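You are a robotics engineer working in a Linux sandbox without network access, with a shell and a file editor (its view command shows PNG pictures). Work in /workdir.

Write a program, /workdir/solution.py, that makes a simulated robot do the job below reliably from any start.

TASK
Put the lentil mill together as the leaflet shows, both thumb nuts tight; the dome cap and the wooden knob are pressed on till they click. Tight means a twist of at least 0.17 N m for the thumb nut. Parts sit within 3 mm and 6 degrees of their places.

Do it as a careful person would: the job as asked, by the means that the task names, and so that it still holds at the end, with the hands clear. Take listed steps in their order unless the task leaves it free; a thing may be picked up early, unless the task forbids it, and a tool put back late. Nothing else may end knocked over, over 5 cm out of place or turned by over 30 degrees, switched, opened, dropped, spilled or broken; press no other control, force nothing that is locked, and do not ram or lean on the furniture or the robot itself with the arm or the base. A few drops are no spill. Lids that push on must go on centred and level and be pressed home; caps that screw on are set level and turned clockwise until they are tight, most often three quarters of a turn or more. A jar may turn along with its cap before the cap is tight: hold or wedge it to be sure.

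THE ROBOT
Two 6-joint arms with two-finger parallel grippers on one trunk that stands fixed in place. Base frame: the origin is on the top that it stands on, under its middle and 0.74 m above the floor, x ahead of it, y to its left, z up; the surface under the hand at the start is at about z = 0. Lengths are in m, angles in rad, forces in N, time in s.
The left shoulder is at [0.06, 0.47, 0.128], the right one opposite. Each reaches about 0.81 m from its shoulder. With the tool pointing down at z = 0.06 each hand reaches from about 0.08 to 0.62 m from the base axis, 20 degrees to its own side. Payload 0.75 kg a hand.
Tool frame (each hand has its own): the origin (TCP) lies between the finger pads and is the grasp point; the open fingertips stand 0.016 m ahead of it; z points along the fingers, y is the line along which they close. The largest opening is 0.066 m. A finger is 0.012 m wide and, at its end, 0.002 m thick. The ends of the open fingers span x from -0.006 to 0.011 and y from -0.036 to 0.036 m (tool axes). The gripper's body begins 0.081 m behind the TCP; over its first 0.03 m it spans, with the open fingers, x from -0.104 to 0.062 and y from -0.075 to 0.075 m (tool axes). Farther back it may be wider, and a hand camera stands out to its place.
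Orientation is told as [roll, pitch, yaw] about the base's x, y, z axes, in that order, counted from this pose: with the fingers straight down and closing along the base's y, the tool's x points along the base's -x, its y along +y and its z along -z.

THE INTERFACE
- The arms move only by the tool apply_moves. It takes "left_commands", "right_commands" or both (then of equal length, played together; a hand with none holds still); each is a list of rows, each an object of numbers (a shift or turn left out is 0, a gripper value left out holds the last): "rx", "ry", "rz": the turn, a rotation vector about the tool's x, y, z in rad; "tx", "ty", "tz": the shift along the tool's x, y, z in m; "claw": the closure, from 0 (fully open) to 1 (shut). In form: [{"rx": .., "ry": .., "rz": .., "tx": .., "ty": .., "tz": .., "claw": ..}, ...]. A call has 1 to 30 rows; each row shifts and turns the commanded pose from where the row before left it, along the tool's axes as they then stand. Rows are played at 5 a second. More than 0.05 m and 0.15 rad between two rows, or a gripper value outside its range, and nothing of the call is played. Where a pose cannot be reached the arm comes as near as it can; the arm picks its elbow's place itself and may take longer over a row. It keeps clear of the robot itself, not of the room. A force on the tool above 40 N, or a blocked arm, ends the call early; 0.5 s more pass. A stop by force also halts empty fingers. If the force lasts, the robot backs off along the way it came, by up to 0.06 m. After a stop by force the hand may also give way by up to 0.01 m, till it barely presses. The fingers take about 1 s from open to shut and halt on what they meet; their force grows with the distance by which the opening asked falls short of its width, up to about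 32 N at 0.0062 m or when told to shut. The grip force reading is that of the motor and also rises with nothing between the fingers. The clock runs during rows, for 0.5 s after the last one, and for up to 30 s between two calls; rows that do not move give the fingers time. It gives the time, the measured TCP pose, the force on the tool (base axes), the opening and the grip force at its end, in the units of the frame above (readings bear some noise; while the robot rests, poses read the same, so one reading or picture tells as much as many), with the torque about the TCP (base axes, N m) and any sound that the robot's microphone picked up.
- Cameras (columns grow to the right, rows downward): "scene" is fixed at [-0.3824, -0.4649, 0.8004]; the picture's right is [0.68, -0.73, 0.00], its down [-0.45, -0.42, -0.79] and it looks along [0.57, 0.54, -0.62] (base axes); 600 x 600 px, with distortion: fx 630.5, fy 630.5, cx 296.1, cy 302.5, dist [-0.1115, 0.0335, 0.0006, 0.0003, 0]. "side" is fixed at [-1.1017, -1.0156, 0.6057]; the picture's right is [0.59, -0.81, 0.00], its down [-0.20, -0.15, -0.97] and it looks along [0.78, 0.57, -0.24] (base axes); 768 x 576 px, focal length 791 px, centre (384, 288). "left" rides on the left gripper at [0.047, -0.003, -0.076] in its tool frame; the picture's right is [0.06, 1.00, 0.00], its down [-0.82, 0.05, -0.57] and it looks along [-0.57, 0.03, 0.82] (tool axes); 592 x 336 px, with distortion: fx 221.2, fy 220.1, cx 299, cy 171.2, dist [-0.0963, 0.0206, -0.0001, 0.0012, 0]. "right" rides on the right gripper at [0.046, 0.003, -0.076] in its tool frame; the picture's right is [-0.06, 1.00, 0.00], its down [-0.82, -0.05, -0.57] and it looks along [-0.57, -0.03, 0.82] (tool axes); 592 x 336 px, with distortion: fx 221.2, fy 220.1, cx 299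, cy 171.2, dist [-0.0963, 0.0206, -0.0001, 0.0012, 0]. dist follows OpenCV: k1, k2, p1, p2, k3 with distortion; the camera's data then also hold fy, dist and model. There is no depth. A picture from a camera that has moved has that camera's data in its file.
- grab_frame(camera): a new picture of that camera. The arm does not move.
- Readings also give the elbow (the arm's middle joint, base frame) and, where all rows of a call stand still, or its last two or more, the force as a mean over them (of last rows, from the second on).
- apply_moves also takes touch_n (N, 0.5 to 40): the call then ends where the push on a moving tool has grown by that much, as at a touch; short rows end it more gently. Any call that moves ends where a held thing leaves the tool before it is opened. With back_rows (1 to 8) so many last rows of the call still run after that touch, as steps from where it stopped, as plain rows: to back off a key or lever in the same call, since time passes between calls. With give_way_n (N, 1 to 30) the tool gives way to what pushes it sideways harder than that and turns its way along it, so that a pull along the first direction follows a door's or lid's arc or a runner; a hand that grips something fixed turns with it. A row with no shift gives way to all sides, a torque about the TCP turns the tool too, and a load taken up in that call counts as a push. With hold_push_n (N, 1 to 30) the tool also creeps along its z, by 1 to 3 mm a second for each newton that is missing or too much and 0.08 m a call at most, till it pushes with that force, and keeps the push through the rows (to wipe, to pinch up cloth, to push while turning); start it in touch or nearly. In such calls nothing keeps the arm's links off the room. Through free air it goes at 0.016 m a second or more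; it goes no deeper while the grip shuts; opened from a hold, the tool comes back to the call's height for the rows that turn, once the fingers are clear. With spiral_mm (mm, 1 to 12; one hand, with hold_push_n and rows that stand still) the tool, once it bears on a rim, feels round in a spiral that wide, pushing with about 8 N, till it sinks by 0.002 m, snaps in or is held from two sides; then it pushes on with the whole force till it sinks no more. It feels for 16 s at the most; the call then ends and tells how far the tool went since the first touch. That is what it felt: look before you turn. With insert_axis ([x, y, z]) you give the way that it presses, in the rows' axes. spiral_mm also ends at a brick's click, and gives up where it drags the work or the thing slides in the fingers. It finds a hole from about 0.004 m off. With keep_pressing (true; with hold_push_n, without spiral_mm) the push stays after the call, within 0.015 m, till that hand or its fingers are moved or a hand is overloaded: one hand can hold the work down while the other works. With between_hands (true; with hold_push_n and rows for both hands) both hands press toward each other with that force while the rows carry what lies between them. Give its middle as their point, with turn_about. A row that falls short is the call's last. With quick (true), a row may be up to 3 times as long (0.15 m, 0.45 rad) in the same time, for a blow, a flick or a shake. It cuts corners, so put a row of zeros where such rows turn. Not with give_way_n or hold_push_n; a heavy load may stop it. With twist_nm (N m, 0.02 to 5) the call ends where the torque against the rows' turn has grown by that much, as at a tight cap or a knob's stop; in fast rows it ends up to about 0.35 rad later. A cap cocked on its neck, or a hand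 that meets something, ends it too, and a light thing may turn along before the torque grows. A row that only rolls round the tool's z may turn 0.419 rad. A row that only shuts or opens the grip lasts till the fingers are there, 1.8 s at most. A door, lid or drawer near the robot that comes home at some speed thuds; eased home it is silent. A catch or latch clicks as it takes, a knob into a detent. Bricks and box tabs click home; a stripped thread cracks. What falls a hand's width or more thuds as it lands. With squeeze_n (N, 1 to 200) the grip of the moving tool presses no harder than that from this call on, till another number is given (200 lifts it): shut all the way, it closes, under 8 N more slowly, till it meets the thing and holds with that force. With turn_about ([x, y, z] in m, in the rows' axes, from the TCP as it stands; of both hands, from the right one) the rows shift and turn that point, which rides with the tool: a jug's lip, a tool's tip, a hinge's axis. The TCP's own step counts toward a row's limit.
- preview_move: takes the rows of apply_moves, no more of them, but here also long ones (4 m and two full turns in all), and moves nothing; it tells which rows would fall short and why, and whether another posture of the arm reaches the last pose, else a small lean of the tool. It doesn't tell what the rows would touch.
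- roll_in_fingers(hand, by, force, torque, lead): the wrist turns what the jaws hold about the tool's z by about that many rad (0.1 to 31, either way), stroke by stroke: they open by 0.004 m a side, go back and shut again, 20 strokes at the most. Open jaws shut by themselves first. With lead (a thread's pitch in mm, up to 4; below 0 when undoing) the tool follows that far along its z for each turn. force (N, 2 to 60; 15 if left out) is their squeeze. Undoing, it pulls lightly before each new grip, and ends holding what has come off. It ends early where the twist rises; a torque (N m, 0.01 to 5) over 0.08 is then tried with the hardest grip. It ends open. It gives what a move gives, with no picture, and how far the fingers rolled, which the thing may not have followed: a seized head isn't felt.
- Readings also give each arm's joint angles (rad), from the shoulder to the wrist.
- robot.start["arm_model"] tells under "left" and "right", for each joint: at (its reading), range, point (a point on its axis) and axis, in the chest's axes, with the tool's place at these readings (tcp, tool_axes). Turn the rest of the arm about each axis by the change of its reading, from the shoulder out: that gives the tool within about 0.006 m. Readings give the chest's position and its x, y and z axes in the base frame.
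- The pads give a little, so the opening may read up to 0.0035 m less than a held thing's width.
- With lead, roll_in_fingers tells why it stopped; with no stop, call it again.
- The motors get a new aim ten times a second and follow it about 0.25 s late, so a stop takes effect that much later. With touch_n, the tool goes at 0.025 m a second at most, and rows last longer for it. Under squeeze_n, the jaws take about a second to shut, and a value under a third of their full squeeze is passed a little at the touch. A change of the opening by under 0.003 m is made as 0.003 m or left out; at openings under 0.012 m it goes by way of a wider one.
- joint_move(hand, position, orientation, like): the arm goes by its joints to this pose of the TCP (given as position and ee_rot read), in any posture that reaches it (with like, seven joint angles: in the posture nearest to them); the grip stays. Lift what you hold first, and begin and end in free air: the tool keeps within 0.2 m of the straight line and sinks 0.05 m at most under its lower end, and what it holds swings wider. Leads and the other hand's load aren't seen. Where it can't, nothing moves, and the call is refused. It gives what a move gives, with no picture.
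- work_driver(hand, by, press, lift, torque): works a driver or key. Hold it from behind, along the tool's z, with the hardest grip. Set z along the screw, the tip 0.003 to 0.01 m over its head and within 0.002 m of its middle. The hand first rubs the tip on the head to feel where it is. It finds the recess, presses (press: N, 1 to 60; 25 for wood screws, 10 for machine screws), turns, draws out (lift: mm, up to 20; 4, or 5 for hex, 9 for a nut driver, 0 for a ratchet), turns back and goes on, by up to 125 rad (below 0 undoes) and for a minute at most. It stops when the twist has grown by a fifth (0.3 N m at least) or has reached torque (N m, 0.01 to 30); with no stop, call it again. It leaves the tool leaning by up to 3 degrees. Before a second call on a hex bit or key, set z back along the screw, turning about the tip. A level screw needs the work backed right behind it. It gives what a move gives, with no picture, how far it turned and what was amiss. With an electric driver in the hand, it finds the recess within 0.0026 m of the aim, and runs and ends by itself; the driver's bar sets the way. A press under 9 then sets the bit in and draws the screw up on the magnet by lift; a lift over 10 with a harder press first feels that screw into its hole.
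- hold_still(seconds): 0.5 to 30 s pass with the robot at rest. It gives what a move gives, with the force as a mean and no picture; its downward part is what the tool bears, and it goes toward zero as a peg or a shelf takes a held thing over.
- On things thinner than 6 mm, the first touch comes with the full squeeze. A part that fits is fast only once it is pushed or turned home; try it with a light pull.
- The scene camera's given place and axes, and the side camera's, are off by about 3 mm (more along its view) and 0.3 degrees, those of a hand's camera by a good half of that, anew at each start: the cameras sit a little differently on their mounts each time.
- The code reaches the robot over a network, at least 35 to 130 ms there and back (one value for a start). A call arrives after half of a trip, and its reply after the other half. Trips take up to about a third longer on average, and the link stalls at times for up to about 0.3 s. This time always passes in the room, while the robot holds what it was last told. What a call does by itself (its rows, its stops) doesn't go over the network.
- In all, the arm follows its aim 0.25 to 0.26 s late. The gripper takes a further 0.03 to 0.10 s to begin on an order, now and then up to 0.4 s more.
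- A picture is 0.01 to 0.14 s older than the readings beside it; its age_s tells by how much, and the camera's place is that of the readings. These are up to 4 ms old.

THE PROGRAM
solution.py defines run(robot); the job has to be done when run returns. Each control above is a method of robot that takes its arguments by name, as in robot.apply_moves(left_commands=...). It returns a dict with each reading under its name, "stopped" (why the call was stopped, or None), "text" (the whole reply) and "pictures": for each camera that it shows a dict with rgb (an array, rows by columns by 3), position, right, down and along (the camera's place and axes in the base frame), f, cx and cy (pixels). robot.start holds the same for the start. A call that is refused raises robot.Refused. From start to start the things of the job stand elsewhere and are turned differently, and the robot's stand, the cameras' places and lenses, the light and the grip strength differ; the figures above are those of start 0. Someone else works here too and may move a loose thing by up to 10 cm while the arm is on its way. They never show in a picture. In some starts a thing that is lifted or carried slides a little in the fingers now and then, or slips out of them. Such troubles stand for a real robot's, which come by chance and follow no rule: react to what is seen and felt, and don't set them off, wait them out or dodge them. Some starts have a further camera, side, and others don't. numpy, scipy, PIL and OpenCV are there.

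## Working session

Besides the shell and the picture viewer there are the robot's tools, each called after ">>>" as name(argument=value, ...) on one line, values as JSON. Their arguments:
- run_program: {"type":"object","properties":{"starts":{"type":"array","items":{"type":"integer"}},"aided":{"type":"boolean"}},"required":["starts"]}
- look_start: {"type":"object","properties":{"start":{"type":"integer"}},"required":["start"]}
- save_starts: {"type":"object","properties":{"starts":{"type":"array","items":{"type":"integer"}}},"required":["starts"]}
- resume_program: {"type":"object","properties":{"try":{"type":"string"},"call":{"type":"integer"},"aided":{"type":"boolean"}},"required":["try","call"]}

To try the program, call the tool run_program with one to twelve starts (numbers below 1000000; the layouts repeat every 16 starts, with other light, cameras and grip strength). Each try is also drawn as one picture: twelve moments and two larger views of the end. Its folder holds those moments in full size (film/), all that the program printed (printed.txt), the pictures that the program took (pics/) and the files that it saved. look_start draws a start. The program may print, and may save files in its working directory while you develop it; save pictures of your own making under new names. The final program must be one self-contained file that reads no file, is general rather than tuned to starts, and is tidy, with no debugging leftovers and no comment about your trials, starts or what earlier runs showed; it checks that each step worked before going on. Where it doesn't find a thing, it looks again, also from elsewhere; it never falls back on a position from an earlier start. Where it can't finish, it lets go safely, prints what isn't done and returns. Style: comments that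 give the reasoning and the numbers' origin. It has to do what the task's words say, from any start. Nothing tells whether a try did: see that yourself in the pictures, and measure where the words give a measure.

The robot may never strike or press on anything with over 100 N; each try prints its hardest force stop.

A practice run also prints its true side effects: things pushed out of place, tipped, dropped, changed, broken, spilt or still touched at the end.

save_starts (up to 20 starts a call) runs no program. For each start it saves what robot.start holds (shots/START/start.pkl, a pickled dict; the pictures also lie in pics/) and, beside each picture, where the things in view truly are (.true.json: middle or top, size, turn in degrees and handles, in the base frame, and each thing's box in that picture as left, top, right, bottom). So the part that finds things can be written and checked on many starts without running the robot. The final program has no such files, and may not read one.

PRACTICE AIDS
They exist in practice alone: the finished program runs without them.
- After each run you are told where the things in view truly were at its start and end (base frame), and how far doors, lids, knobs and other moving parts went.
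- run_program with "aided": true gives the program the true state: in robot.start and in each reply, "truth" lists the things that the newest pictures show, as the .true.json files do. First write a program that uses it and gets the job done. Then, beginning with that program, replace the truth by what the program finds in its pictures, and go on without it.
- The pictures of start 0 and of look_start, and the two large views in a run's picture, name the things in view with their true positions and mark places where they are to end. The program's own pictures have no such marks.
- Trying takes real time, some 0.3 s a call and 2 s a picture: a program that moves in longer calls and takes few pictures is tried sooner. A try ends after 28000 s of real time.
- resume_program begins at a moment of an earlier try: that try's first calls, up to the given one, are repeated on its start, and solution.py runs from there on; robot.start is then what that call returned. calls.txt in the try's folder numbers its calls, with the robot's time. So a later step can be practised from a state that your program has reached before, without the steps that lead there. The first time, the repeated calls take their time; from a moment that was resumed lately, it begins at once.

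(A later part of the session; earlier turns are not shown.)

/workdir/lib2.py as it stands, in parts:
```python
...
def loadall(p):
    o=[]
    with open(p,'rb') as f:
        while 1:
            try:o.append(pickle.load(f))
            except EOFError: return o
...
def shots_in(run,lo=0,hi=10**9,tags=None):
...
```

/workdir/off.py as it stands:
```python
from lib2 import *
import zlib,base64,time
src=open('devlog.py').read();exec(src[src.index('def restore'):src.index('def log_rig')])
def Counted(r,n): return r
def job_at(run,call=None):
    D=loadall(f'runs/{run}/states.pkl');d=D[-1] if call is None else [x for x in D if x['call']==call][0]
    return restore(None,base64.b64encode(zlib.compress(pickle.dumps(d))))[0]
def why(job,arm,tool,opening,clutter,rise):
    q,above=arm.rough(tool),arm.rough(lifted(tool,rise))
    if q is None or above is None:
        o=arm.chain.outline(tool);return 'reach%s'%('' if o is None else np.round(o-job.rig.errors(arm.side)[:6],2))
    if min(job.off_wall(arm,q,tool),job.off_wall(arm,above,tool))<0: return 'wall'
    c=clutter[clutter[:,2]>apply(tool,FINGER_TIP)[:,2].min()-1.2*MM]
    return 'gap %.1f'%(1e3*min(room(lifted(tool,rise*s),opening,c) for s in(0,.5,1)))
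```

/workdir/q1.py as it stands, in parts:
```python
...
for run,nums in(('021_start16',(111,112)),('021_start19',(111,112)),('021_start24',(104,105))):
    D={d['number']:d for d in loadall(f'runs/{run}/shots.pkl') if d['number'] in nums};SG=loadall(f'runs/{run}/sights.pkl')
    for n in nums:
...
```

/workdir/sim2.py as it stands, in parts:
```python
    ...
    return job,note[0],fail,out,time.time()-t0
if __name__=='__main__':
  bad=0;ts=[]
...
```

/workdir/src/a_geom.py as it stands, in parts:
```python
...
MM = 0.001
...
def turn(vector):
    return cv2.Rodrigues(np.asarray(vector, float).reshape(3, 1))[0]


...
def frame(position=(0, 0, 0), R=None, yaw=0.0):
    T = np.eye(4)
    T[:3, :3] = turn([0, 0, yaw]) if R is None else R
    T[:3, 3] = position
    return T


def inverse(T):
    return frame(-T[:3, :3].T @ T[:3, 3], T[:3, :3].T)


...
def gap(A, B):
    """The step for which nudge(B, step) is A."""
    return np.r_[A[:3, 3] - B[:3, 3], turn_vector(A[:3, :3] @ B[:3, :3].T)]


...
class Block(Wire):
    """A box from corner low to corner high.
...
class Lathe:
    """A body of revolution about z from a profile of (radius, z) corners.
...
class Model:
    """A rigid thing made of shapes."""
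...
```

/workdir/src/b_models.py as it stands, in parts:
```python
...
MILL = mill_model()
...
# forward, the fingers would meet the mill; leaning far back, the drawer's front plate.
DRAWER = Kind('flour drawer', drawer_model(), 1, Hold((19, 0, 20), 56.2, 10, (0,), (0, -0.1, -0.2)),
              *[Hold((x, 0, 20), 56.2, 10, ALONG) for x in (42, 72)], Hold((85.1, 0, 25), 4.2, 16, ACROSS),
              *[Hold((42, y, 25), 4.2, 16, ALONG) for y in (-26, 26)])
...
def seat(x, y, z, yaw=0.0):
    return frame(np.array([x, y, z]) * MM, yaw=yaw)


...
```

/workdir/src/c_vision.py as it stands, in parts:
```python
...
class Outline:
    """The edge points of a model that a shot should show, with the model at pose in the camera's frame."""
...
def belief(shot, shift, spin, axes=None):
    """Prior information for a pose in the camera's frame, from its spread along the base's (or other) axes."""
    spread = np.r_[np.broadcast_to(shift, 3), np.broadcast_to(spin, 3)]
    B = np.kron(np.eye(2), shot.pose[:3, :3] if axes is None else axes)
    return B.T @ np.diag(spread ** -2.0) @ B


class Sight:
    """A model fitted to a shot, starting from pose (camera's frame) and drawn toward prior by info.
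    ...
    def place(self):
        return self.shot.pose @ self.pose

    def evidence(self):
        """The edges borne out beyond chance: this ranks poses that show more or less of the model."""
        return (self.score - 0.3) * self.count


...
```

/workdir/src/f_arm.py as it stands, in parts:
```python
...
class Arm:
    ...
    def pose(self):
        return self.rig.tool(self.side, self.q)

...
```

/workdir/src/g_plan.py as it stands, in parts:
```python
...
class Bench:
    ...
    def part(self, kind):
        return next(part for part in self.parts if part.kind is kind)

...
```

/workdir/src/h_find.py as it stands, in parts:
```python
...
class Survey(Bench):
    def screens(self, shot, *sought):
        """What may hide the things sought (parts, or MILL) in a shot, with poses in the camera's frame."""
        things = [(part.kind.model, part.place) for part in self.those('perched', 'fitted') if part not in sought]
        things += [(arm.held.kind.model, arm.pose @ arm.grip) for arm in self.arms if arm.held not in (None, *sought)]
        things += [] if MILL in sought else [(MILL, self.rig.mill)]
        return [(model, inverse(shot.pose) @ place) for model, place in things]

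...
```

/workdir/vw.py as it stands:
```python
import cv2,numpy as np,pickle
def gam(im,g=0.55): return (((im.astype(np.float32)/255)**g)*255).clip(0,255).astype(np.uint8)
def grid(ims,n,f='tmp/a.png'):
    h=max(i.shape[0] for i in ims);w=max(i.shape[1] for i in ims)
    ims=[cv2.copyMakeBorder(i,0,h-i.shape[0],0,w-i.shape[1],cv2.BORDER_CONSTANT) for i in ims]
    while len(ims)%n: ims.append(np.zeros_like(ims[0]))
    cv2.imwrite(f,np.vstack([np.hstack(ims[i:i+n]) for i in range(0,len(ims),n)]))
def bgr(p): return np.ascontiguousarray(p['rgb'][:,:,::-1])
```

```bash
cd /workdir; export PYTHONPATH=/workdir:$PYTHONPATH OPENBLAS_NUM_THREADS=1; sed -n 1,140p src/h_find.py
```

```text
# ----------------------------------------------------------------------------
# Finding the mill, the leaflet and the parts
# ----------------------------------------------------------------------------

# Views of the mill (yaw, pitch, distance, roll) that bend each joint of an arm in different ways.
MILL_VIEWS = {'left': ((-0.8, 0, 0.24), (0.4, 0, 0.2), (-0.4, -0.5, 0.24), (-1.0, -0.3, 0.24), (-2.2, -0.1, 0.2),
                       (-2.9, 0, 0.18), (-1.4, 0, 0.2, 0.3), (-0.3, 0, 0.2, -0.3), (-1.0, 0.2, 0.18), (-0.6, 0, 0.17)),
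              'right': ((1.1, -0.5, 0.27), (1.9, -0.5, 0.27, -0.3), (0.3, -0.4, 0.27, 0.4), (1.1, -0.7, 0.3),
                        (2.6, 0, 0.26, -0.5), (1.2, -0.25, 0.27), (0, -0.5, 0.35))}
SEARCH_SHOTS = 30      # some 12 cover the whole table
SURVEY_HEIGHT = 0.15   # the fingertips then pass 20 mm over the spindle, the tallest part


class Survey(Bench):

    def screens(self, shot, *sought):
        """What may hide the things sought (parts, or MILL) in a shot, with poses in the camera's frame."""
        things = [(part.kind.model, part.place) for part in self.those('perched', 'fitted') if part not in sought]
        things += [(arm.held.kind.model, arm.pose @ arm.grip) for arm in self.arms if arm.held not in (None, *sought)]
        things += [] if MILL in sought else [(MILL, self.rig.mill)]
        return [(model, inverse(shot.pose) @ place) for model, place in things]

    def room_shots(self):
        """Pictures of the whole table: from the fixed cameras, then from each hand."""
        for camera in ('scene', 'side'):
            if camera in self.robot.start['pictures']:
                yield Shot(self.robot.grab_frame(camera=camera)['pictures'][camera])
        for arm in self.arms:
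            inward = -np.sign(arm.chain.shoulder[1])
            arm.anchor(arm.need(frame((0.3, -0.2 * inward, 0.3), hand_axes(0.9 * inward))))
            yield arm.look()
            arm.anchor(arm.home)

    def find_furniture(self):
        """The mill and the leaflet: both stand ahead of the robot and face it, more or less."""
        mill = leaflet = None
        for shot in self.room_shots():
            keep(shot, 'room')  # DEV
            flat = belief(shot, (1, 1, 0.001), (0.001, 0.001, 0.2))
            if mill is None:
                guesses = [frame(at, yaw=yaw) for at in lattice((0.25, 0.45), (-0.1, 0.3), 0, 0.05)
                           for yaw in (-0.15, 0, 0.15)]
                sight = seek(shot, MILL, guesses, flat, 22, (), 8, WIDE)
                log('room mill', sight and (sight.score, sight.count, sight.place[:3, 3] * 1e3))  # DEV
                mill = upright(sight.place, 0.0) if sight and sight.score > 0.45 and sight.count > 200 else None
            if leaflet is None:
                guesses = [frame(at, yaw=yaw) for at in lattice((0.42, 0.62), (-0.15, 0.35), 0, 0.05)
                           for yaw in np.linspace(-0.25, 0.25, 11)]
                sight = seek(shot, LEAFLET, guesses, flat, 22, (), 10, WIDE)
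                log('room leaflet', sight and (sight.score, sight.count, sight.place[:3, 3] * 1e3))  # DEV
                leaflet = upright(sight.place, 0.0) if sight and sight.score > 0.5 and sight.count > 100 else None
            if mill is not None and leaflet is not None:
                break
        if mill is None:
            raise Trouble('the mill is not to be seen')
        self.rig.mill_guess, self.leaflet = mill, leaflet

    def sight_mill(self, shot, reach=15):
        if sum(side == shot.side for side, *_ in self.rig.sights) < 2:
            # An arm's first sights may be off by 6 degrees and 30 mm: try other rolls and distances, too.
            pose = inverse(shot.pose) @ self.rig.mill
            guesses = [shot.pose @ nudge(pose, np.r_[pose[:3, 3] * farther, 0, 0, roll])
                       for roll in np.linspace(-0.12, 0.12, 5) for farther in (-0.05, 0, 0.05)]
            reach = 45
        else:
            guesses = [self.rig.mill]
        sight = seek(shot, MILL, guesses, belief(shot, 0.02, 0.06), reach, self.screens(shot, MILL), 4, WIDE)
        log_sight('mill', None, sight, shot, sight and gap(sight.place, self.rig.mill) * 1e3)  # DEV
        if sight and sight.score > 0.45 and sight.count > 200:
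            self.rig.learn(sight)
            self.rig.place(shot)

    def look_from(self, arm, tool):
        """A shot with the hand at tool, or None if the way there is barred: there are other places to look from."""
        try:
            self.make_way(arm)
            self.travel(arm, tool, FULL_OPENING)
        except (Trouble, self.robot.Refused) as trouble:
            log('   no look', str(trouble))  # DEV
            print('A view is left out: %s' % trouble)
            return None
        return arm.look()

    def view(self, arm, target, yaw, pitch, distance, roll=0.0):
        """Looks at target from distance or a little farther, with the hand so turned; None if it can't get there."""
        R, mount = hand_axes(yaw, pitch, roll), self.rig.mounts[arm.side]
        for farther in (0, 0.025, 0.05):
            # The line of sight passes between the fingertips.
            tool = frame(target - R @ (unit((-0.27, 0, 0.96)) * (distance + farther) + mount[:3, 3]), R)
            high = tool[2, 3] > self.unseen_height() + 0.03
            if high and self.strain(arm, tool, FULL_OPENING, self.clutter(), 0.0) < 2.5:
                return self.look_from(arm, tool)
        return None

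    def calibrate(self, arm):
        shots = []
        for view in MILL_VIEWS[arm.side]:
            shot = self.view(arm, self.rig.mill[:3, 3] + DECK * MM * UP, *view)
            if shot is not None:
                self.sight_mill(shot)
                shots.append(shot)
        if sum(side == arm.side for side, *_ in self.rig.sights) < 3:
            raise Trouble('the %s hand does not make out the mill' % arm.side)
        return shots

    def refine_leaflet(self, shots):
        """From afar the leaflet's distance is unsure by 20 mm; the hands' shots show it from close by."""
        sights = [seek(shot, LEAFLET, [self.leaflet], belief(shot, (0.02, 0.01, 0.001), (0.002, 0.002, 0.03)), 16,
                       self.screens(shot), 1, WIDE) for shot in shots]
        steps = [gap(sight.place, self.leaflet) for sight in sights if sight and sight.score > 0.55 and sight.count > 50]
        log('leaflet', len(steps), np.array(steps).reshape(-1, 6)[:, 0] * 1e3)  # DEV
        if len(steps) > 2:
            self.leaflet = upright(nudge(self.leaflet, np.median(steps, axis=0)), 0.0)

    def table(self):
        """Cells of the table where a part may lie."""
        cells = lattice((0.02, 0.58), self.rig.mill[1, 3] + np.array([-0.38, 0.46]), 0.01, 0.02)
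        fixed = [MILL_CLOUD @ self.rig.mill[:3, :3].T + self.rig.mill[:3, 3], POST[POST[:, 2] < 0.05]]
        keep = cKDTree(np.vstack(fixed)[:, :2]).query(cells[:, :2])[0] > 0.012
        for arm in self.arms:
            keep &= np.hypot(*(cells - arm.chain.shoulder).T[:2]) > 0.12
        if self.leaflet is not None:
            x, y, _ = apply(inverse(self.leaflet), cells).T
            keep &= (x < -0.01) | (np.abs(y) > LEAFLET_SIZE[1] * MM + 0.01)
        return cells[keep]

    def sharpness(self, shot, camera, points):
        """Pixels per mm with which the camera of shot shows points of the table from the pose camera."""
        seen = apply(inverse(camera), points)
        distance = np.linalg.norm(seen, axis=1)
        back = inverse(self.rig.mill)
        clear = ~MILL_BOX.hides(apply(back, points), apply(back, camera[:3, 3]))
        pixels = shot.project(seen)
        for margin in ((12, 12), (-12, 12), (0, -12)):
            clear &= shot.shows(pixels + margin)
        return shot.focal[0] * MM / distance * np.sqrt((camera[2, 3] - points[:, 2]) / distance) * clear

    def outlooks(self, cells):
```

```bash
cd /workdir; export PYTHONPATH=/workdir:$PYTHONPATH OPENBLAS_NUM_THREADS=1; cat > d1.py <<'E'
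from off import *
import lib2,re
for run in sorted(glob.glob('runs/027_*')+glob.glob('runs/023_*')):
    run=run[5:];txt=open(f'runs/{run}/dev.txt').read()
    a=txt.find('ROUND flour drawer perched');b=txt.find('STEP spindle')
    nums=[int(x) for x in re.findall(r'#(\d+) loose',txt[a:b])]
    if not nums: continue
    D=loadall(f'runs/{run}/states.pkl');call=[d['call'] for d in D if d['tag']=='flour drawer perched'][0]
    job=job_at(run,call);part=job.part(DRAWER);place=job.rig.mill@part.seat
    S=shots_in(run,min(nums),max(nums));SG={n:p for n,t,nm,p,sc in loadall(f'runs/{run}/sights.pkl') if t=='loose'}
    for n in nums:
        s=S[n];t=[x for x in s.truth if x['name']=='flour drawer']
        if not t: continue
        tr=t[0]['centre'][0]*1e3-325.7
        old=(inverse(place)@s.pose@SG[n])[0,3]*1e3 if SG[n] is not None else np.nan
        t0=time.time()
        mill=Sight(s,MILL,inverse(s.pose)@job.rig.mill,belief(s,0.001,0.003),others=job.screens(s,MILL))
        p2=mill.place@part.seat;others=[(MILL,mill.pose)]
        res=[]
        for x in np.arange(-0.07,0.0011,0.002):
            g=Sight(s,DRAWER.model,inverse(s.pose)@p2@frame((x,0,0)),belief(s,(0.001,0.0007,0.0007),0.01),others=others,reaches=(2,2))
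            res.append((g.evidence(),g.score,g.count,(inverse(p2)@g.place)[0,3]*1e3))
        res.sort(reverse=True);b=res[0];sec=[r for r in res if abs(r[3]-b[3])>3][0]
        print(run[-2:],n,'true %.1f tilt %s old %.1f | new %.1f sc %.2f n %d ev %.0f | second %.1f sc %.2f ev %.0f | mill %.2f'%(tr,t[0]['tilt'],old,b[3],b[1],b[2],b[0],sec[3],sec[1],sec[0],mill.score),np.round(gap(mill.place,job.rig.mill)[:3]*1e3,1),'%.1fs'%(time.time()-t0))
E
python3 d1.py
```

```text
43 41 true -37.7 tilt 0 old -37.7 | new -38.0 sc 0.43 n 161 ev 22 | second -30.4 sc 0.39 ev 12 | mill 0.74 [ 0.3 -0.3  0.1] 0.2s
44 42 true -44.7 tilt 2 old -45.0 | new -42.2 sc 0.35 n 173 ev 9 | second -47.9 sc 0.35 ev 9 | mill 0.75 [ 0.2 -0.7  0.1] 0.2s
45 35 true -42.7 tilt 2 old -43.7 | new -44.1 sc 0.39 n 180 ev 16 | second -37.5 sc 0.35 ev 9 | mill 0.77 [ 0.1 -1.7 -0.1] 0.2s
45 38 true 0.3 tilt 0 old 0.2 | new -0.3 sc 0.39 n 107 ev 9 | second -6.2 sc 0.27 ev -4 | mill 0.66 [ 0.2 -1.2  0. ] 0.2s
46 35 true -44.7 tilt 2 old -44.7 | new -48.5 sc 0.30 n 189 ev 0 | second -41.6 sc 0.30 ev -0 | mill 0.79 [0.4 0.3 0.3] 0.2s
46 38 true -0.7 tilt 0 old -0.8 | new -6.7 sc 0.35 n 126 ev 7 | second -1.8 sc 0.34 ev 5 | mill 0.70 [0.4 0.1 0.3] 0.2s
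47 32 true -38.7 tilt 0 old -39.1 | new -39.5 sc 0.46 n 173 ev 28 | second -31.8 sc 0.39 ev 13 | mill 0.77 [ 0.1 -1.4  0.3] 0.2s
48 36 true -37.7 tilt 0 old -38.6 | new -38.7 sc 0.49 n 167 ev 32 | second -31.5 sc 0.41 ev 17 | mill 0.80 [ 0.1  0.7 -0.2] 0.2s
48 39 true -0.7 tilt 0 old -0.8 | new 0.6 sc 0.37 n 91 ev 7 | second -6.6 sc 0.31 ev 2 | mill 0.73 [ 0.4  0.7 -0.1] 0.2s
50 33 true -41.7 tilt 2 old -45.7 | new -45.4 sc 0.38 n 188 ev 15 | second -36.2 sc 0.37 ev 12 | mill 0.77 [-0.2  0.7  0.2] 0.3s
51 34 true -39.7 tilt 0 old -40.6 | new -41.2 sc 0.44 n 169 ev 24 | second -33.6 sc 0.37 ev 10 | mill 0.69 [ 0.4 -0.1 -0. ] 0.3s
51 37 true -37.7 tilt 0 old -38.4 | new -38.4 sc 0.41 n 158 ev 17 | second -31.4 sc 0.30 ev -0 | mill 0.68 [-0.  -0.1  0. ] 0.3s
51 40 true -24.7 tilt 0 old -25.0 | new -25.7 sc 0.36 n 142 ev 9 | second -18.1 sc 0.28 ev -3 | mill 0.70 [ 0.4 -0.2 -0.2] 0.3s
52 32 true -45.7 tilt 3 old -40.1 | new -45.4 sc 0.34 n 193 ev 8 | second -39.9 sc 0.35 ev 8 | mill 0.78 [-0.2  0.6 -0.2] 0.3s
53 33 true -42.7 tilt 2 old -45.5 | new -37.1 sc 0.41 n 151 ev 17 | second -43.8 sc 0.38 ev 14 | mill 0.76 [ 0.1 -0.5  0.1] 0.3s
53 35 true 0.3 tilt 0 old 0.4 | new -0.1 sc 0.36 n 104 ev 7 | second -6.3 sc 0.28 ev -3 | mill 0.66 [ 0.5 -0.3  0.1] 0.3s
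54 30 true -42.7 tilt 2 old -44.4 | new -36.3 sc 0.36 n 161 ev 10 | second -45.6 sc 0.34 ev 8 | mill 0.75 [ 0.2  1.2 -0.1] 0.2s
54 33 true 0.3 tilt 0 old -0.1 | new -0.4 sc 0.38 n 102 ev 8 | second -6.6 sc 0.34 ev 6 | mill 0.65 [0.4 0.8 0. ] 0.2s
55 34 true -40.7 tilt 0 old -41.3 | new -41.4 sc 0.42 n 184 ev 23 | second -33.8 sc 0.39 ev 15 | mill 0.78 [-0.2 -0.1  0.2] 0.2s
56 35 true -37.7 tilt 0 old -39.1 | new -39.3 sc 0.44 n 166 ev 22 | second -31.4 sc 0.38 ev 11 | mill 0.66 [-0.1 -2.   0.1] 0.2s
56 36 true 0.3 tilt 0 old -0.1 | new -0.5 sc 0.39 n 110 ev 10 | second -6.6 sc 0.31 ev 1 | mill 0.60 [-0.1 -1.3  0. ] 0.2s
57 34 true -43.7 tilt 2 old -46.2 | new -44.1 sc 0.37 n 174 ev 13 | second -37.4 sc 0.37 ev 12 | mill 0.74 [0.  0.1 0.1] 0.3s
57 35 true 0.3 tilt 0 old 0.0 | new -0.2 sc 0.42 n 112 ev 13 | second -6.5 sc 0.31 ev 1 | mill 0.65 [ 0.6  0.2 -0.3] 0.3s
58 35 true -38.7 tilt 0 old -39.4 | new -39.5 sc 0.47 n 161 ev 28 | second -31.9 sc 0.38 ev 10 | mill 0.77 [-0.2 -1.   0.3] 0.3s
58 36 true -0.7 tilt 0 old 1.3 | new -6.8 sc 0.34 n 138 ev 6 | second -1.6 sc 0.33 ev 3 | mill 0.74 [ 0.1 -0.6 -0. ] 0.3s
59 35 true -39.7 tilt 0 old -33.0 | new -41.8 sc 0.42 n 171 ev 21 | second -33.3 sc 0.43 ev 19 | mill 0.71 [ 0.1 -0.3 -0.1] 0.3s
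59 36 true -37.7 tilt 0 old -38.5 | new -39.4 sc 0.39 n 161 ev 14 | second -31.5 sc 0.36 ev 8 | mill 0.71 [ 0.2 -0.6  0. ] 0.3s
59 37 true -0.7 tilt 0 old -1.3 | new -1.8 sc 0.39 n 106 ev 9 | second -7.1 sc 0.24 ev -8 | mill 0.66 [ 0.6 -0.1 -0.2] 0.2s
60 42 true -45.7 tilt 3 old -39.6 | new -49.5 sc 0.42 n 185 ev 23 | second -39.7 sc 0.43 ev 22 | mill 0.77 [ 0.  -1.  -0.1] 0.3s
60 43 true -6.7 tilt 0 old 0.2 | new -9.4 sc 0.37 n 138 ev 9 | second 0.1 sc 0.37 ev 7 | mill 0.72 [ 0.4 -0.5 -0.2] 0.2s
61 33 true -39.7 tilt 0 old -40.6 | new -41.5 sc 0.44 n 172 ev 24 | second -32.5 sc 0.42 ev 17 | mill 0.72 [-0.2 -1.2  0.3] 0.2s
61 34 true -0.7 tilt 0 old -1.2 | new -1.5 sc 0.37 n 107 ev 8 | second -6.8 sc 0.31 ev 2 | mill 0.63 [ 0.1 -1.   0.2] 0.2s
62 36 true -39.7 tilt 0 old -41.1 | new -41.3 sc 0.40 n 178 ev 17 | second -33.5 sc 0.36 ev 8 | mill 0.67 [-0.2 -0.1  0. ] 0.2s
62 37 true 0.3 tilt 0 old -0.7 | new -6.9 sc 0.28 n 140 ev -3 | second -2.0 sc 0.16 ev -15 | mill 0.60 [0.4 0.2 0.1] 0.2s
63 35 true -43.7 tilt 2 old -46.5 | new -37.7 sc 0.43 n 156 ev 21 | second -46.5 sc 0.42 ev 21 | mill 0.76 [ 0.2 -1.8  0.1] 0.2s
63 36 true 0.3 tilt 0 old -0.2 | new -6.8 sc 0.32 n 134 ev 3 | second -2.1 sc 0.22 ev -8 | mill 0.73 [ 0.4 -1.   0.3] 0.2s
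64 36 true -38.7 tilt 0 old -38.5 | new -38.5 sc 0.46 n 161 ev 25 | second -31.5 sc 0.40 ev 15 | mill 0.79 [0.1 0.7 0.3] 0.2s
64 37 true -1.7 tilt 0 old -2.3 | new -3.7 sc 0.35 n 128 ev 6 | second -0.1 sc 0.33 ev 3 | mill 0.70 [0.4 0.6 0.1] 0.2s
66 32 true -39.7 tilt 0 old -40.7 | new -41.1 sc 0.45 n 182 ev 26 | second -33.6 sc 0.40 ev 13 | mill 0.74 [ 0.3  0.4 -0.2] 0.3s
66 33 true 0.3 tilt 0 old -0.5 | new -0.5 sc 0.37 n 102 ev 7 | second -6.8 sc 0.33 ev 4 | mill 0.64 [ 0.3  0.3 -0.3] 0.2s
67 39 true -38.7 tilt 0 old -39.6 | new -39.5 sc 0.46 n 164 ev 27 | second -31.7 sc 0.40 ev 14 | mill 0.76 [-0.2 -0.3 -0.1] 0.2s
67 40 true 0.3 tilt 0 old -0.3 | new -0.4 sc 0.38 n 101 ev 8 | second -6.6 sc 0.35 ev 7 | mill 0.67 [ 0.3 -0.1 -0.3] 0.2s
68 33 true -38.7 tilt 0 old -39.7 | new -39.9 sc 0.44 n 169 ev 23 | second -32.3 sc 0.40 ev 13 | mill 0.65 [0.1 0.5 0.3] 0.2s
68 34 true -1.7 tilt 0 old -1.8 | new -2.2 sc 0.36 n 105 ev 6 | second -7.3 sc 0.26 ev -6 | mill 0.60 [0.3 0.3 0.2] 0.2s
```

```bash
cd /workdir; export PYTHONPATH=/workdir:$PYTHONPATH OPENBLAS_NUM_THREADS=1; cat > d2.py <<'E'
from off import *
ims=[]
for run,n in (('027_start60',43),('027_start57',35),('027_start62',37),('027_start58',35)):
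    D=loadall(f'runs/{run}/states.pkl');call=[d['call'] for d in D if d['tag']=='flour drawer perched'][0]
    job=job_at(run,call);part=job.part(DRAWER);s=shots_in(run,n,n)[n]
    tr=[x for x in s.truth if x['name']=='flour drawer'][0]['centre'][0]-0.326
    mill=Sight(s,MILL,inverse(s.pose)@job.rig.mill,belief(s,0.001,0.003),others=job.screens(s,MILL))
    pose=mill.pose@part.seat@frame((tr,0,0));k=5
    im=cv2.resize(gam(np.ascontiguousarray(s.rgb[:,:,::-1]),0.7),None,fx=k,fy=k,interpolation=cv2.INTER_CUBIC)
    for u,v in Outline(s,DRAWER.model,pose,[(MILL,mill.pose)]).pixels: cv2.circle(im,(int((u+.5)*k),int((v+.5)*k)),1,(0,255,0),-1)
    ims.append(np.ascontiguousarray(im[85*k:195*k,235*k:375*k]))
grid(ims,2)
E
python3 d2.py
```

```text
(no output)
```

View /workdir/tmp/a.png

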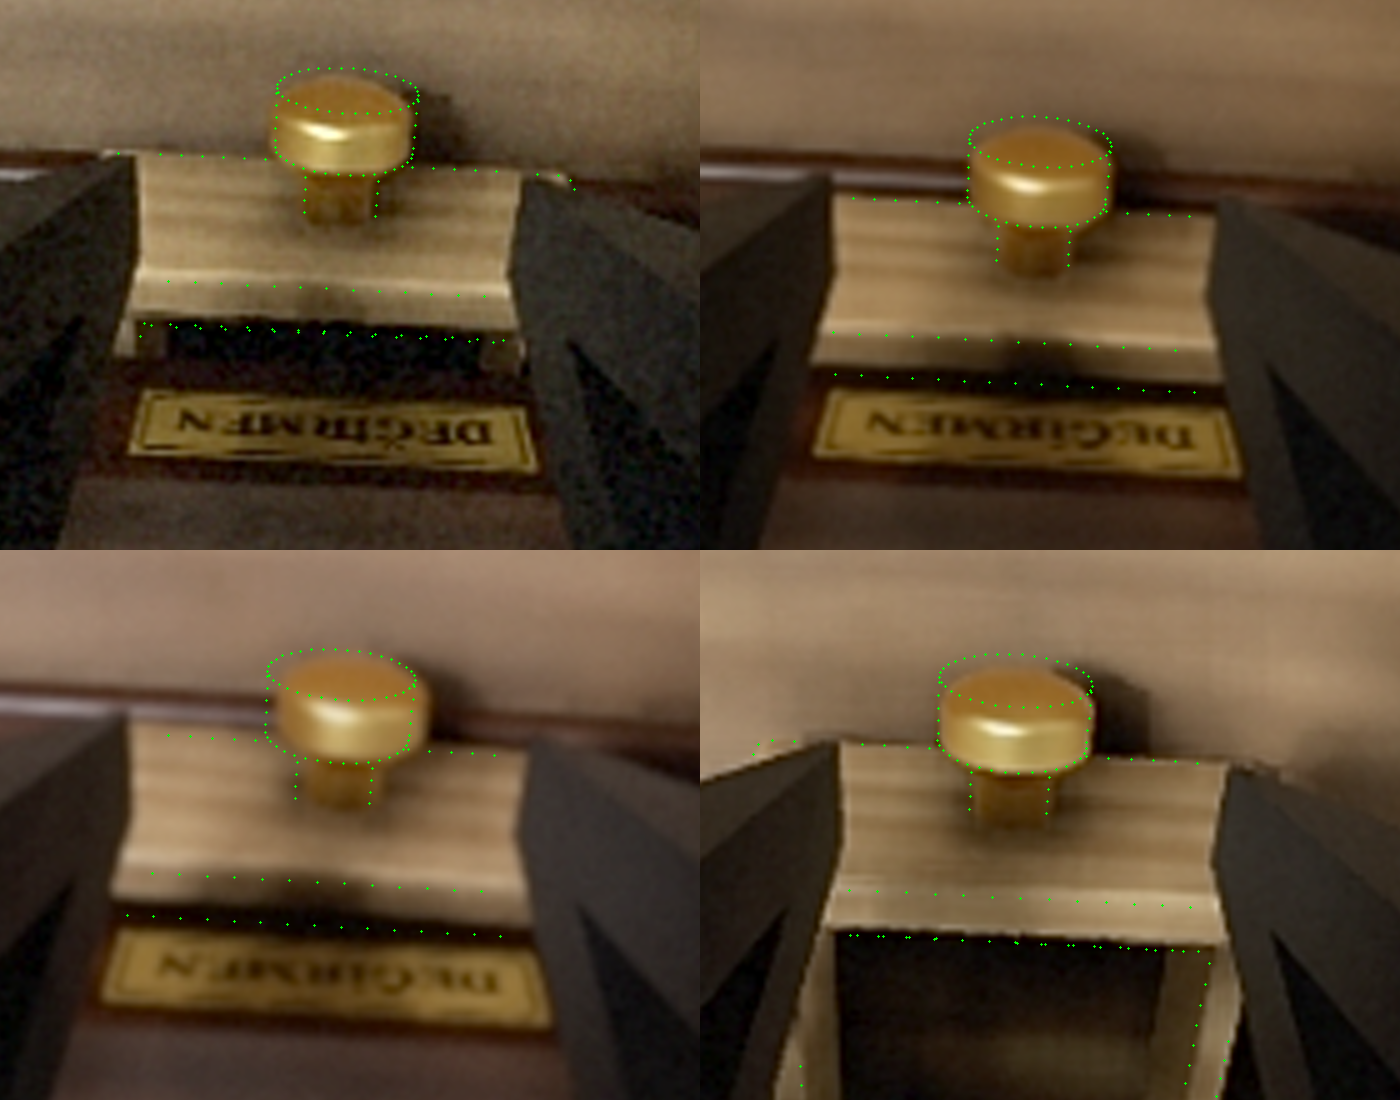

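```bash
cd /workdir; export PYTHONPATH=/workdir:$PYTHONPATH OPENBLAS_NUM_THREADS=1; sed -n '/^class Lathe/,$p' src/a_geom.py
```

```text
class Lathe:
    """A body of revolution about z from a profile of (radius, z) corners.

    rims lists the corners that always show as circles (all, if None); the others
    show only as outlines. slot cuts away |y| < slot. place moves the whole body.
    """

    def __init__(self, profile, rims=None, pitch=1.5, slot=0.0, place=None):
        profile = np.array(profile, float)
        self.slot, self.place = slot * MM, np.eye(4) if place is None else place
        points, tangents, faces = [np.zeros((0, 3))], [np.zeros((0, 3))], [np.zeros((0, 2, 3))]
        for i, (r, z) in enumerate(profile):
            sharp = rims is None or i in rims
            if r > 0 and (sharp or 0 < i < len(profile) - 1):
                n = max(12, 4 * int(np.pi * r / pitch / 2 + 0.37))
                a = (np.arange(n) + 0.5) * 2 * np.pi / n
                a = a[np.abs(r * np.sin(a)) >= slot]
                points.append(np.c_[r * np.cos(a), r * np.sin(a), z + 0 * a] * MM)
                tangents.append(np.c_[-np.sin(a), np.cos(a), 0 * a])
                # The normals of the two faces that meet there; opposed ones make it show from everywhere.
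                slopes = [(1, 0), (-1, 0)] if sharp else np.diff(profile[i - 1:i + 2], axis=0)
                faces.append(np.stack([np.c_[dz * np.cos(a), dz * np.sin(a), -dr + 0 * a] for dr, dz in slopes], 1))
        self.points, self.tangents, self.faces = np.vstack(points), np.vstack(tangents), np.vstack(faces)
        self.a, self.b = profile[:-1] * MM, profile[1:] * MM
        # Outline points ride on the walls that rise; each has its radius, height and slope.
        walls = [np.zeros((0, 3))]
        for a, b in zip(profile[:-1], profile[1:]):
            if b[1] - a[1] > 0.2:
                n = max(1, int(np.linalg.norm(b - a) / pitch + 0.37))
                s = (np.arange(n)[:, None] + 0.5) / n
                walls.append(np.c_[(a + s * (b - a)) * MM, np.full(n, (b[0] - a[0]) / (b[1] - a[1]))])
        self.walls = np.vstack(walls)

    def edges(self, eye):
        eye = apply(inverse(self.place), eye)
        r, z, slope = self.walls.T
        cosine = (r + slope * (eye[2] - z)) / (np.hypot(eye[0], eye[1]) + 1e-9)
        facing = np.einsum('nij,nj->ni', self.faces, eye - self.points)
        points, tangents = [self.points], [self.tangents * (facing.prod(1) <= 0)[:, None]]
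        for side in (-1, 1):
            a = np.arctan2(eye[1], eye[0]) + side * np.arccos(np.clip(cosine, -1, 1))
            # A wall seen from within its cone has no outline: such points go onto the axis with no tangent.
            real = (np.abs(cosine) < 1)[:, None]
            points.append(np.c_[r * np.cos(a), r * np.sin(a), z] * np.where(real, 1, [0, 0, 1]))
            tangents.append(unit(np.c_[slope * np.cos(a), slope * np.sin(a), 1 + 0 * a]) * real)
        return apply(self.place, np.vstack(points)), np.vstack(tangents) @ self.place[:3, :3].T

    def hides(self, points, eye):
        back = inverse(self.place)
        points = apply(back, points)
        ray = unit(apply(back, eye) - points)
        x, y, z = points.T[:, :, None]
        dx, dy, dz = ray.T[:, :, None]
        (r0, z0), (r1, z1) = self.a.T, self.b.T
        flat = np.abs(z1 - z0) < 1e-7
        slope = (r1 - r0) / np.where(flat, 1, z1 - z0)
        radius = r0 + slope * (z - z0)
        A = dx * dx + dy * dy - (slope * dz) ** 2 + 1e-12
        B = x * dx + y * dy - radius * slope * dz
        square = B * B - A * (x * x + y * y - radius * radius)
        root = np.sqrt(np.maximum(square, 0))
        hidden = np.zeros(len(points), bool)
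        for s in ((-B - root) / A, (-B + root) / A):
            s = np.where(flat, (z0 - z) / (dz + 1e-12), s)
            rr, zz = np.hypot(x + s * dx, y + s * dy), z + s * dz
            on = np.where(flat, (rr - r0) * (rr - r1) < 0, (square > 0) & ((zz - z0) * (zz - z1) < 0))
            hidden |= (on & (s > 0.4 * MM) & (np.abs(y + s * dy) >= self.slot)).any(1)
        return hidden


class Plate(Wire):
    """A flat bar along x, from bar[0] to bar[1] and bar[2] to either side, with discs (x, radius) on it."""

    def __init__(self, bar, discs, low, high, pitch=1.5, bore=0.0):
        self.bar, self.discs, self.bore = np.array(bar) * MM, np.array(discs) * MM, bore * MM
        self.low, self.high = low * MM, high * MM
        shapes = [Wire([(bar[i], side * bar[2], z) for i, side in ((0, -1), (1, -1), (1, 1), (0, 1))], pitch=pitch)
                  for z in (low, high)]
        for x, radius in discs:
            shapes.append(Lathe([(radius, low), (radius, high)], pitch=pitch))
            shapes[-1].points += (x * MM, 0, 0)
        self.points, self.tangents = np.vstack([s.points for s in shapes]), np.vstack([s.tangents for s in shapes])

    def covers(self, points, margin):
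        x, y = points[..., 0], points[..., 1]
        inside = (x > self.bar[0] + margin) & (x < self.bar[1] - margin) & (np.abs(y) < self.bar[2] - margin)
        for centre, radius in self.discs:
            inside |= np.hypot(x - centre, y) < radius - margin
        return inside

    def edges(self, eye):
        return self.points, self.tangents * ~self.covers(self.points, 0.05 * MM)[:, None]

    def hides(self, points, eye):
        ray = eye - points
        levels = np.linspace(self.low, self.high, 5)[1:, None]
        s = (levels - points[:, 2]) / (ray[:, 2] + 1e-12)
        crossed = (self.covers(points + s[..., None] * ray, 0.05 * MM) & (s > 1e-4) & (s < 1)).any(0)
        return crossed & (np.hypot(*points.T[:2]) >= self.bore)


class Model:
    """A rigid thing made of shapes."""

    def __init__(self, *shapes):
        self.shapes = shapes

    def edges(self, eye):
        return tuple(np.vstack(x) for x in zip(*(s.edges(eye) for s in self.shapes)))

    def hides(self, points, eye):
        hidden = np.zeros(len(points), bool)
        for shape in self.shapes:
            hidden[~hidden] = shape.hides(points[~hidden], eye)
        return hidden

    def cloud(self):
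        """Points some 4 mm apart on all edges and outlines, to keep the hands clear of."""
        points = np.vstack([self.edges(np.array(eye, float))[0] for eye in ((9, 0, 0), (0, 9, 0), (6, 6, 0), (6, -6, 0))])
        return points[np.unique(np.round(points / (4 * MM)), axis=0, return_index=True)[1]]


def square(half, z):
    return [(half, half, z), (-half, half, z), (-half, -half, z), (half, -half, z)]


def lattice(x, y, z, pitch=0.012):
    """Points that fill a box; each of x, y, z is a value or a (low, high) pair, in m."""
    spans = [np.linspace(np.min(s), np.max(s), 1 + int(np.ceil(np.ptp(s) / pitch))) for s in (x, y, z)]
    return np.stack(np.meshgrid(*spans), -1).reshape(-1, 3)
```

```bash
cd /workdir; export PYTHONPATH=/workdir:$PYTHONPATH OPENBLAS_NUM_THREADS=1; cat > d3.py <<'E'
from off import *
import re
def cases():
  C=[]
  for run in sorted(glob.glob('runs/027_*')+glob.glob('runs/023_*')):
    run=run[5:];txt=open(f'runs/{run}/dev.txt').read()
    a=txt.find('ROUND flour drawer perched');b=txt.find('STEP spindle')
    nums=[int(x) for x in re.findall(r'#(\d+) loose',txt[a:b])]
    if not nums: continue
    D=loadall(f'runs/{run}/states.pkl');call=[d['call'] for d in D if d['tag']=='flour drawer perched'][0]
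    job=job_at(run,call);part=job.part(DRAWER)
    S=shots_in(run,min(nums),max(nums))
    for n in nums:
        s=S[n];t=[x for x in s.truth if x['name']=='flour drawer']
        if not t: continue
        mill=Sight(s,MILL,inverse(s.pose)@job.rig.mill,belief(s,0.001,0.003),others=job.screens(s,MILL))
        C.append((run[-2:],s,mill.pose,part.seat,t[0]['centre'][0]-0.3259,t[0]['tilt'],inverse(s.pose)@job.rig.mill))
  return C
def front(p):
    t,h,k0,k1,k2,r,r2,kz,rn,lo=p
    return Model(Block((-t,-32.7,lo),(0,32.7,h),1.2),Lathe([(rn,t),(rn,k0),(r,k0),(r,k1),(r2,k2),(0,k2)],rims=[2,4],pitch=1.2,place=frame((0,0,kz*MM),turn((0,-np.pi/2,0)))))
if __name__=='__main__':
  C=[c for c in cases() if c[5]==0]
  def sc(p):
    m=front(p);return np.mean([Sight(s,m,mp@seat@frame((x,0,0)),belief(s,(0.0002,0.001,0.0002),(0.004,0.002,0.01)),others=[(MILL,mp)],reaches=(3,2)).score for _,s,mp,seat,x,_,_ in C])
  p=np.array([5.6,36.7,15.1,20.5,22,8.4,7,19,4.5,0.0]);best=sc(p);print(len(C),best)
  for step in(1,.5,.25):
    for rep in range(2):
      for i in range(len(p)):
        for d in(step,-step):
            while 1:
                q=p.copy();q[i]+=d;v=sc(q)
                if v>best+1e-4: p,best=q,v
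                else: break
    print(step,best,p)
E
python3 d3.py
```

```text
34 0.4218438269330968
1 0.5813855053695718 [ 6.6 35.7 15.1 20.5 23.   8.4  3.  18.   4.5  1. ]
0.5 0.6201895574938039 [ 6.6 35.2 15.1 20.  23.5  8.4  2.5 18.   4.5  1. ]
0.25 0.6362549126369409 [ 6.35 35.2  15.1  20.25 23.5   8.4   2.5  18.25  4.5   0.5 ]
```

```bash
cd /workdir; export PYTHONPATH=/workdir:$PYTHONPATH OPENBLAS_NUM_THREADS=1; cat > d4.py <<'E'
from d3 import *
m=front([6.3,35.4,15.1,20.3,23.5,8.4,2.5,18.3,4.5,0.5])
edge=frame((-0.0095,0,0));E=[]
for run,s,mp,seat,x,tilt,rigp in cases():
  out=''
  for base in (mp,rigp):
    res=[]
    for xx in np.arange(-0.07,0.0011,0.002):
      for t in ([0] if xx>-0.038 else [0,-0.045] if xx>-0.044 else [-0.045]):
        g=Sight(s,m,base@seat@edge@frame(R=turn((0,t,0)))@inverse(edge)@frame((xx,0,0)),belief(s,(0.001,0.001,0.0004),(0.004,0.004,0.01)),others=[(MILL,base)],reaches=(3,2))
        res.append((g.score,g.count,(inverse(base@seat)@g.pose)[0,3]*1e3,t))
    res.sort(reverse=True);b=res[0];sec=[r for r in res if abs(r[2]-b[2])>3][0]
    out+=' | err %5.1f t %d sc %.2f n %d second %5.1f %.2f'%(b[2]-x*1e3,b[3]<0,b[0],b[1],sec[2]-x*1e3,sec[0])
  print(run,'true %5.1f tilt %s'%(x*1e3,tilt),out)
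E
python3 d4.py
```

```text
43 true -37.9 tilt 0  | err   0.3 t 0 sc 0.67 n 184 second   7.0 0.29 | err   0.7 t 0 sc 0.67 n 181 second   7.3 0.30
44 true -44.9 tilt 2  | err   1.1 t 1 sc 0.62 n 194 second   5.2 0.28 | err   1.3 t 1 sc 0.61 n 194 second   5.6 0.29
45 true -42.9 tilt 2  | err   0.7 t 1 sc 0.63 n 167 second   5.2 0.26 | err   1.0 t 1 sc 0.60 n 167 second   5.4 0.28
45 true   0.1 tilt 0  | err   0.0 t 0 sc 0.60 n 130 second  -4.2 0.35 | err   0.3 t 0 sc 0.61 n 131 second  -3.8 0.37
46 true -44.9 tilt 2  | err   1.2 t 1 sc 0.65 n 197 second   5.0 0.25 | err   1.6 t 1 sc 0.63 n 195 second   5.3 0.27
46 true  -0.9 tilt 0  | err   0.2 t 0 sc 0.70 n 170 second  -5.1 0.31 | err   0.6 t 0 sc 0.71 n 171 second  -4.8 0.32
47 true -38.9 tilt 0  | err   0.1 t 0 sc 0.69 n 190 second   6.6 0.34 | err   0.4 t 0 sc 0.69 n 190 second   7.0 0.33
48 true -37.9 tilt 0  | err  -0.4 t 0 sc 0.72 n 195 second   5.8 0.32 | err  -0.4 t 0 sc 0.71 n 195 second   5.7 0.31
48 true  -0.9 tilt 0  | err   0.3 t 0 sc 0.64 n 167 second  -5.4 0.37 | err   0.6 t 0 sc 0.61 n 165 second  -5.1 0.36
50 true -41.9 tilt 2  | err   0.4 t 1 sc 0.65 n 167 second   4.4 0.30 | err   0.2 t 1 sc 0.63 n 168 second   4.4 0.31
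51 true -39.9 tilt 0  | err  -0.6 t 0 sc 0.66 n 160 second   6.1 0.31 | err  -0.1 t 0 sc 0.66 n 160 second   6.8 0.30
51 true -37.9 tilt 0  | err   0.0 t 0 sc 0.60 n 181 second   6.4 0.30 | err   0.1 t 0 sc 0.61 n 181 second   6.5 0.31
51 true -24.9 tilt 0  | err  -0.1 t 0 sc 0.62 n 171 second   6.4 0.30 | err   0.2 t 0 sc 0.62 n 173 second   6.6 0.30
52 true -45.9 tilt 3  | err   1.4 t 1 sc 0.45 n 199 second   6.5 0.27 | err   0.7 t 1 sc 0.37 n 202 second   6.4 0.28
53 true -42.9 tilt 2  | err   1.0 t 1 sc 0.62 n 162 second   5.4 0.25 | err   1.1 t 1 sc 0.62 n 162 second   5.4 0.26
53 true   0.1 tilt 0  | err   0.3 t 0 sc 0.60 n 135 second  -4.1 0.32 | err   0.7 t 0 sc 0.59 n 136 second  -3.8 0.30
54 true -42.9 tilt 2  | err   1.1 t 1 sc 0.63 n 180 second   5.2 0.30 | err   1.3 t 1 sc 0.49 n 179 second   5.3 0.30
54 true   0.1 tilt 0  | err  -0.0 t 0 sc 0.66 n 169 second  -4.0 0.32 | err   0.2 t 0 sc 0.59 n 131 second  -3.8 0.30
55 true -40.9 tilt 0  | err   0.2 t 0 sc 0.71 n 192 second   6.8 0.33 | err   0.1 t 0 sc 0.71 n 193 second   6.7 0.34
56 true -37.9 tilt 0  | err  -0.4 t 0 sc 0.63 n 178 second   6.2 0.32 | err  -0.0 t 0 sc 0.42 n 174 second   6.6 0.31
56 true   0.1 tilt 0  | err  -0.1 t 0 sc 0.60 n 165 second  -4.3 0.41 | err  -0.1 t 0 sc 0.57 n 135 second  -4.3 0.41
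57 true -43.9 tilt 2  | err   1.5 t 1 sc 0.64 n 165 second   5.5 0.31 | err   1.4 t 1 sc 0.63 n 168 second   5.4 0.32
57 true   0.1 tilt 0  | err   0.2 t 0 sc 0.59 n 130 second  -4.1 0.32 | err   0.4 t 0 sc 0.57 n 131 second  -3.9 0.28
58 true -38.9 tilt 0  | err   0.2 t 0 sc 0.70 n 165 second   6.5 0.36 | err   0.2 t 0 sc 0.69 n 165 second   6.6 0.35
58 true  -0.9 tilt 0  | err   0.3 t 0 sc 0.71 n 165 second  -5.7 0.30 | err   0.5 t 0 sc 0.70 n 165 second  -5.6 0.32
59 true -39.9 tilt 0  | err  -0.4 t 0 sc 0.68 n 159 second   5.9 0.31 | err  -0.2 t 0 sc 0.68 n 160 second   6.0 0.31
59 true -37.9 tilt 0  | err  -0.6 t 0 sc 0.58 n 171 second   6.0 0.30 | err  -0.4 t 0 sc 0.58 n 167 second   6.1 0.30
59 true  -0.9 tilt 0  | err  -0.2 t 0 sc 0.58 n 169 second  -5.3 0.34 | err   0.2 t 0 sc 0.56 n 169 second  -4.9 0.35
60 true -45.9 tilt 3  | err   1.0 t 1 sc 0.58 n 170 second   4.3 0.33 | err   1.1 t 1 sc 0.51 n 164 second   4.2 0.33
60 true  -6.9 tilt 0  | err   0.1 t 0 sc 0.72 n 181 second   5.8 0.42 | err   0.4 t 0 sc 0.71 n 181 second   5.9 0.44
61 true -39.9 tilt 0  | err   0.1 t 0 sc 0.69 n 162 second   6.4 0.35 | err   0.3 t 0 sc 0.66 n 162 second   7.0 0.33
61 true  -0.9 tilt 0  | err   0.0 t 0 sc 0.66 n 168 second  -5.4 0.32 | err   0.2 t 0 sc 0.67 n 170 second  -5.3 0.29
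62 true -39.9 tilt 0  | err  -0.4 t 0 sc 0.61 n 168 second   6.3 0.29 | err  -0.5 t 0 sc 0.61 n 165 second   6.2 0.29
62 true   0.1 tilt 0  | err  -0.6 t 0 sc 0.52 n 165 second  -4.2 0.25 | err  -0.3 t 0 sc 0.50 n 165 second  -6.0 0.26
63 true -43.9 tilt 2  | err   0.9 t 1 sc 0.62 n 162 second   5.4 0.31 | err   1.4 t 1 sc 0.50 n 163 second   5.5 0.33
63 true   0.1 tilt 0  | err  -0.4 t 0 sc 0.61 n 170 second  -6.6 0.27 | err   0.1 t 0 sc 0.60 n 154 second  -5.9 0.35
64 true -38.9 tilt 0  | err   0.7 t 0 sc 0.66 n 184 second   6.9 0.29 | err   0.7 t 0 sc 0.66 n 184 second   6.9 0.30
64 true  -1.9 tilt 0  | err  -0.4 t 0 sc 0.59 n 167 second  -4.3 0.38 | err  -0.2 t 0 sc 0.58 n 168 second  -4.0 0.37
66 true -39.9 tilt 0  | err  -0.6 t 0 sc 0.66 n 200 second   6.1 0.30 | err  -0.3 t 0 sc 0.66 n 199 second   6.6 0.30
66 true   0.1 tilt 0  | err  -0.3 t 0 sc 0.65 n 176 second  -4.3 0.32 | err  -0.1 t 0 sc 0.64 n 176 second  -6.3 0.31
67 true -38.9 tilt 0  | err   0.3 t 0 sc 0.69 n 167 second   6.6 0.34 | err   0.2 t 0 sc 0.70 n 167 second   6.5 0.36
67 true   0.1 tilt 0  | err  -0.0 t 0 sc 0.66 n 166 second  -4.1 0.31 | err   0.1 t 0 sc 0.59 n 129 second  -4.0 0.31
68 true -38.9 tilt 0  | err  -0.5 t 0 sc 0.60 n 175 second   6.3 0.33 | err  -0.3 t 0 sc 0.60 n 175 second   6.5 0.32
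68 true  -1.9 tilt 0  | err   0.2 t 0 sc 0.55 n 169 second  -4.2 0.35 | err   0.7 t 0 sc 0.56 n 168 second  -3.8 0.36
```

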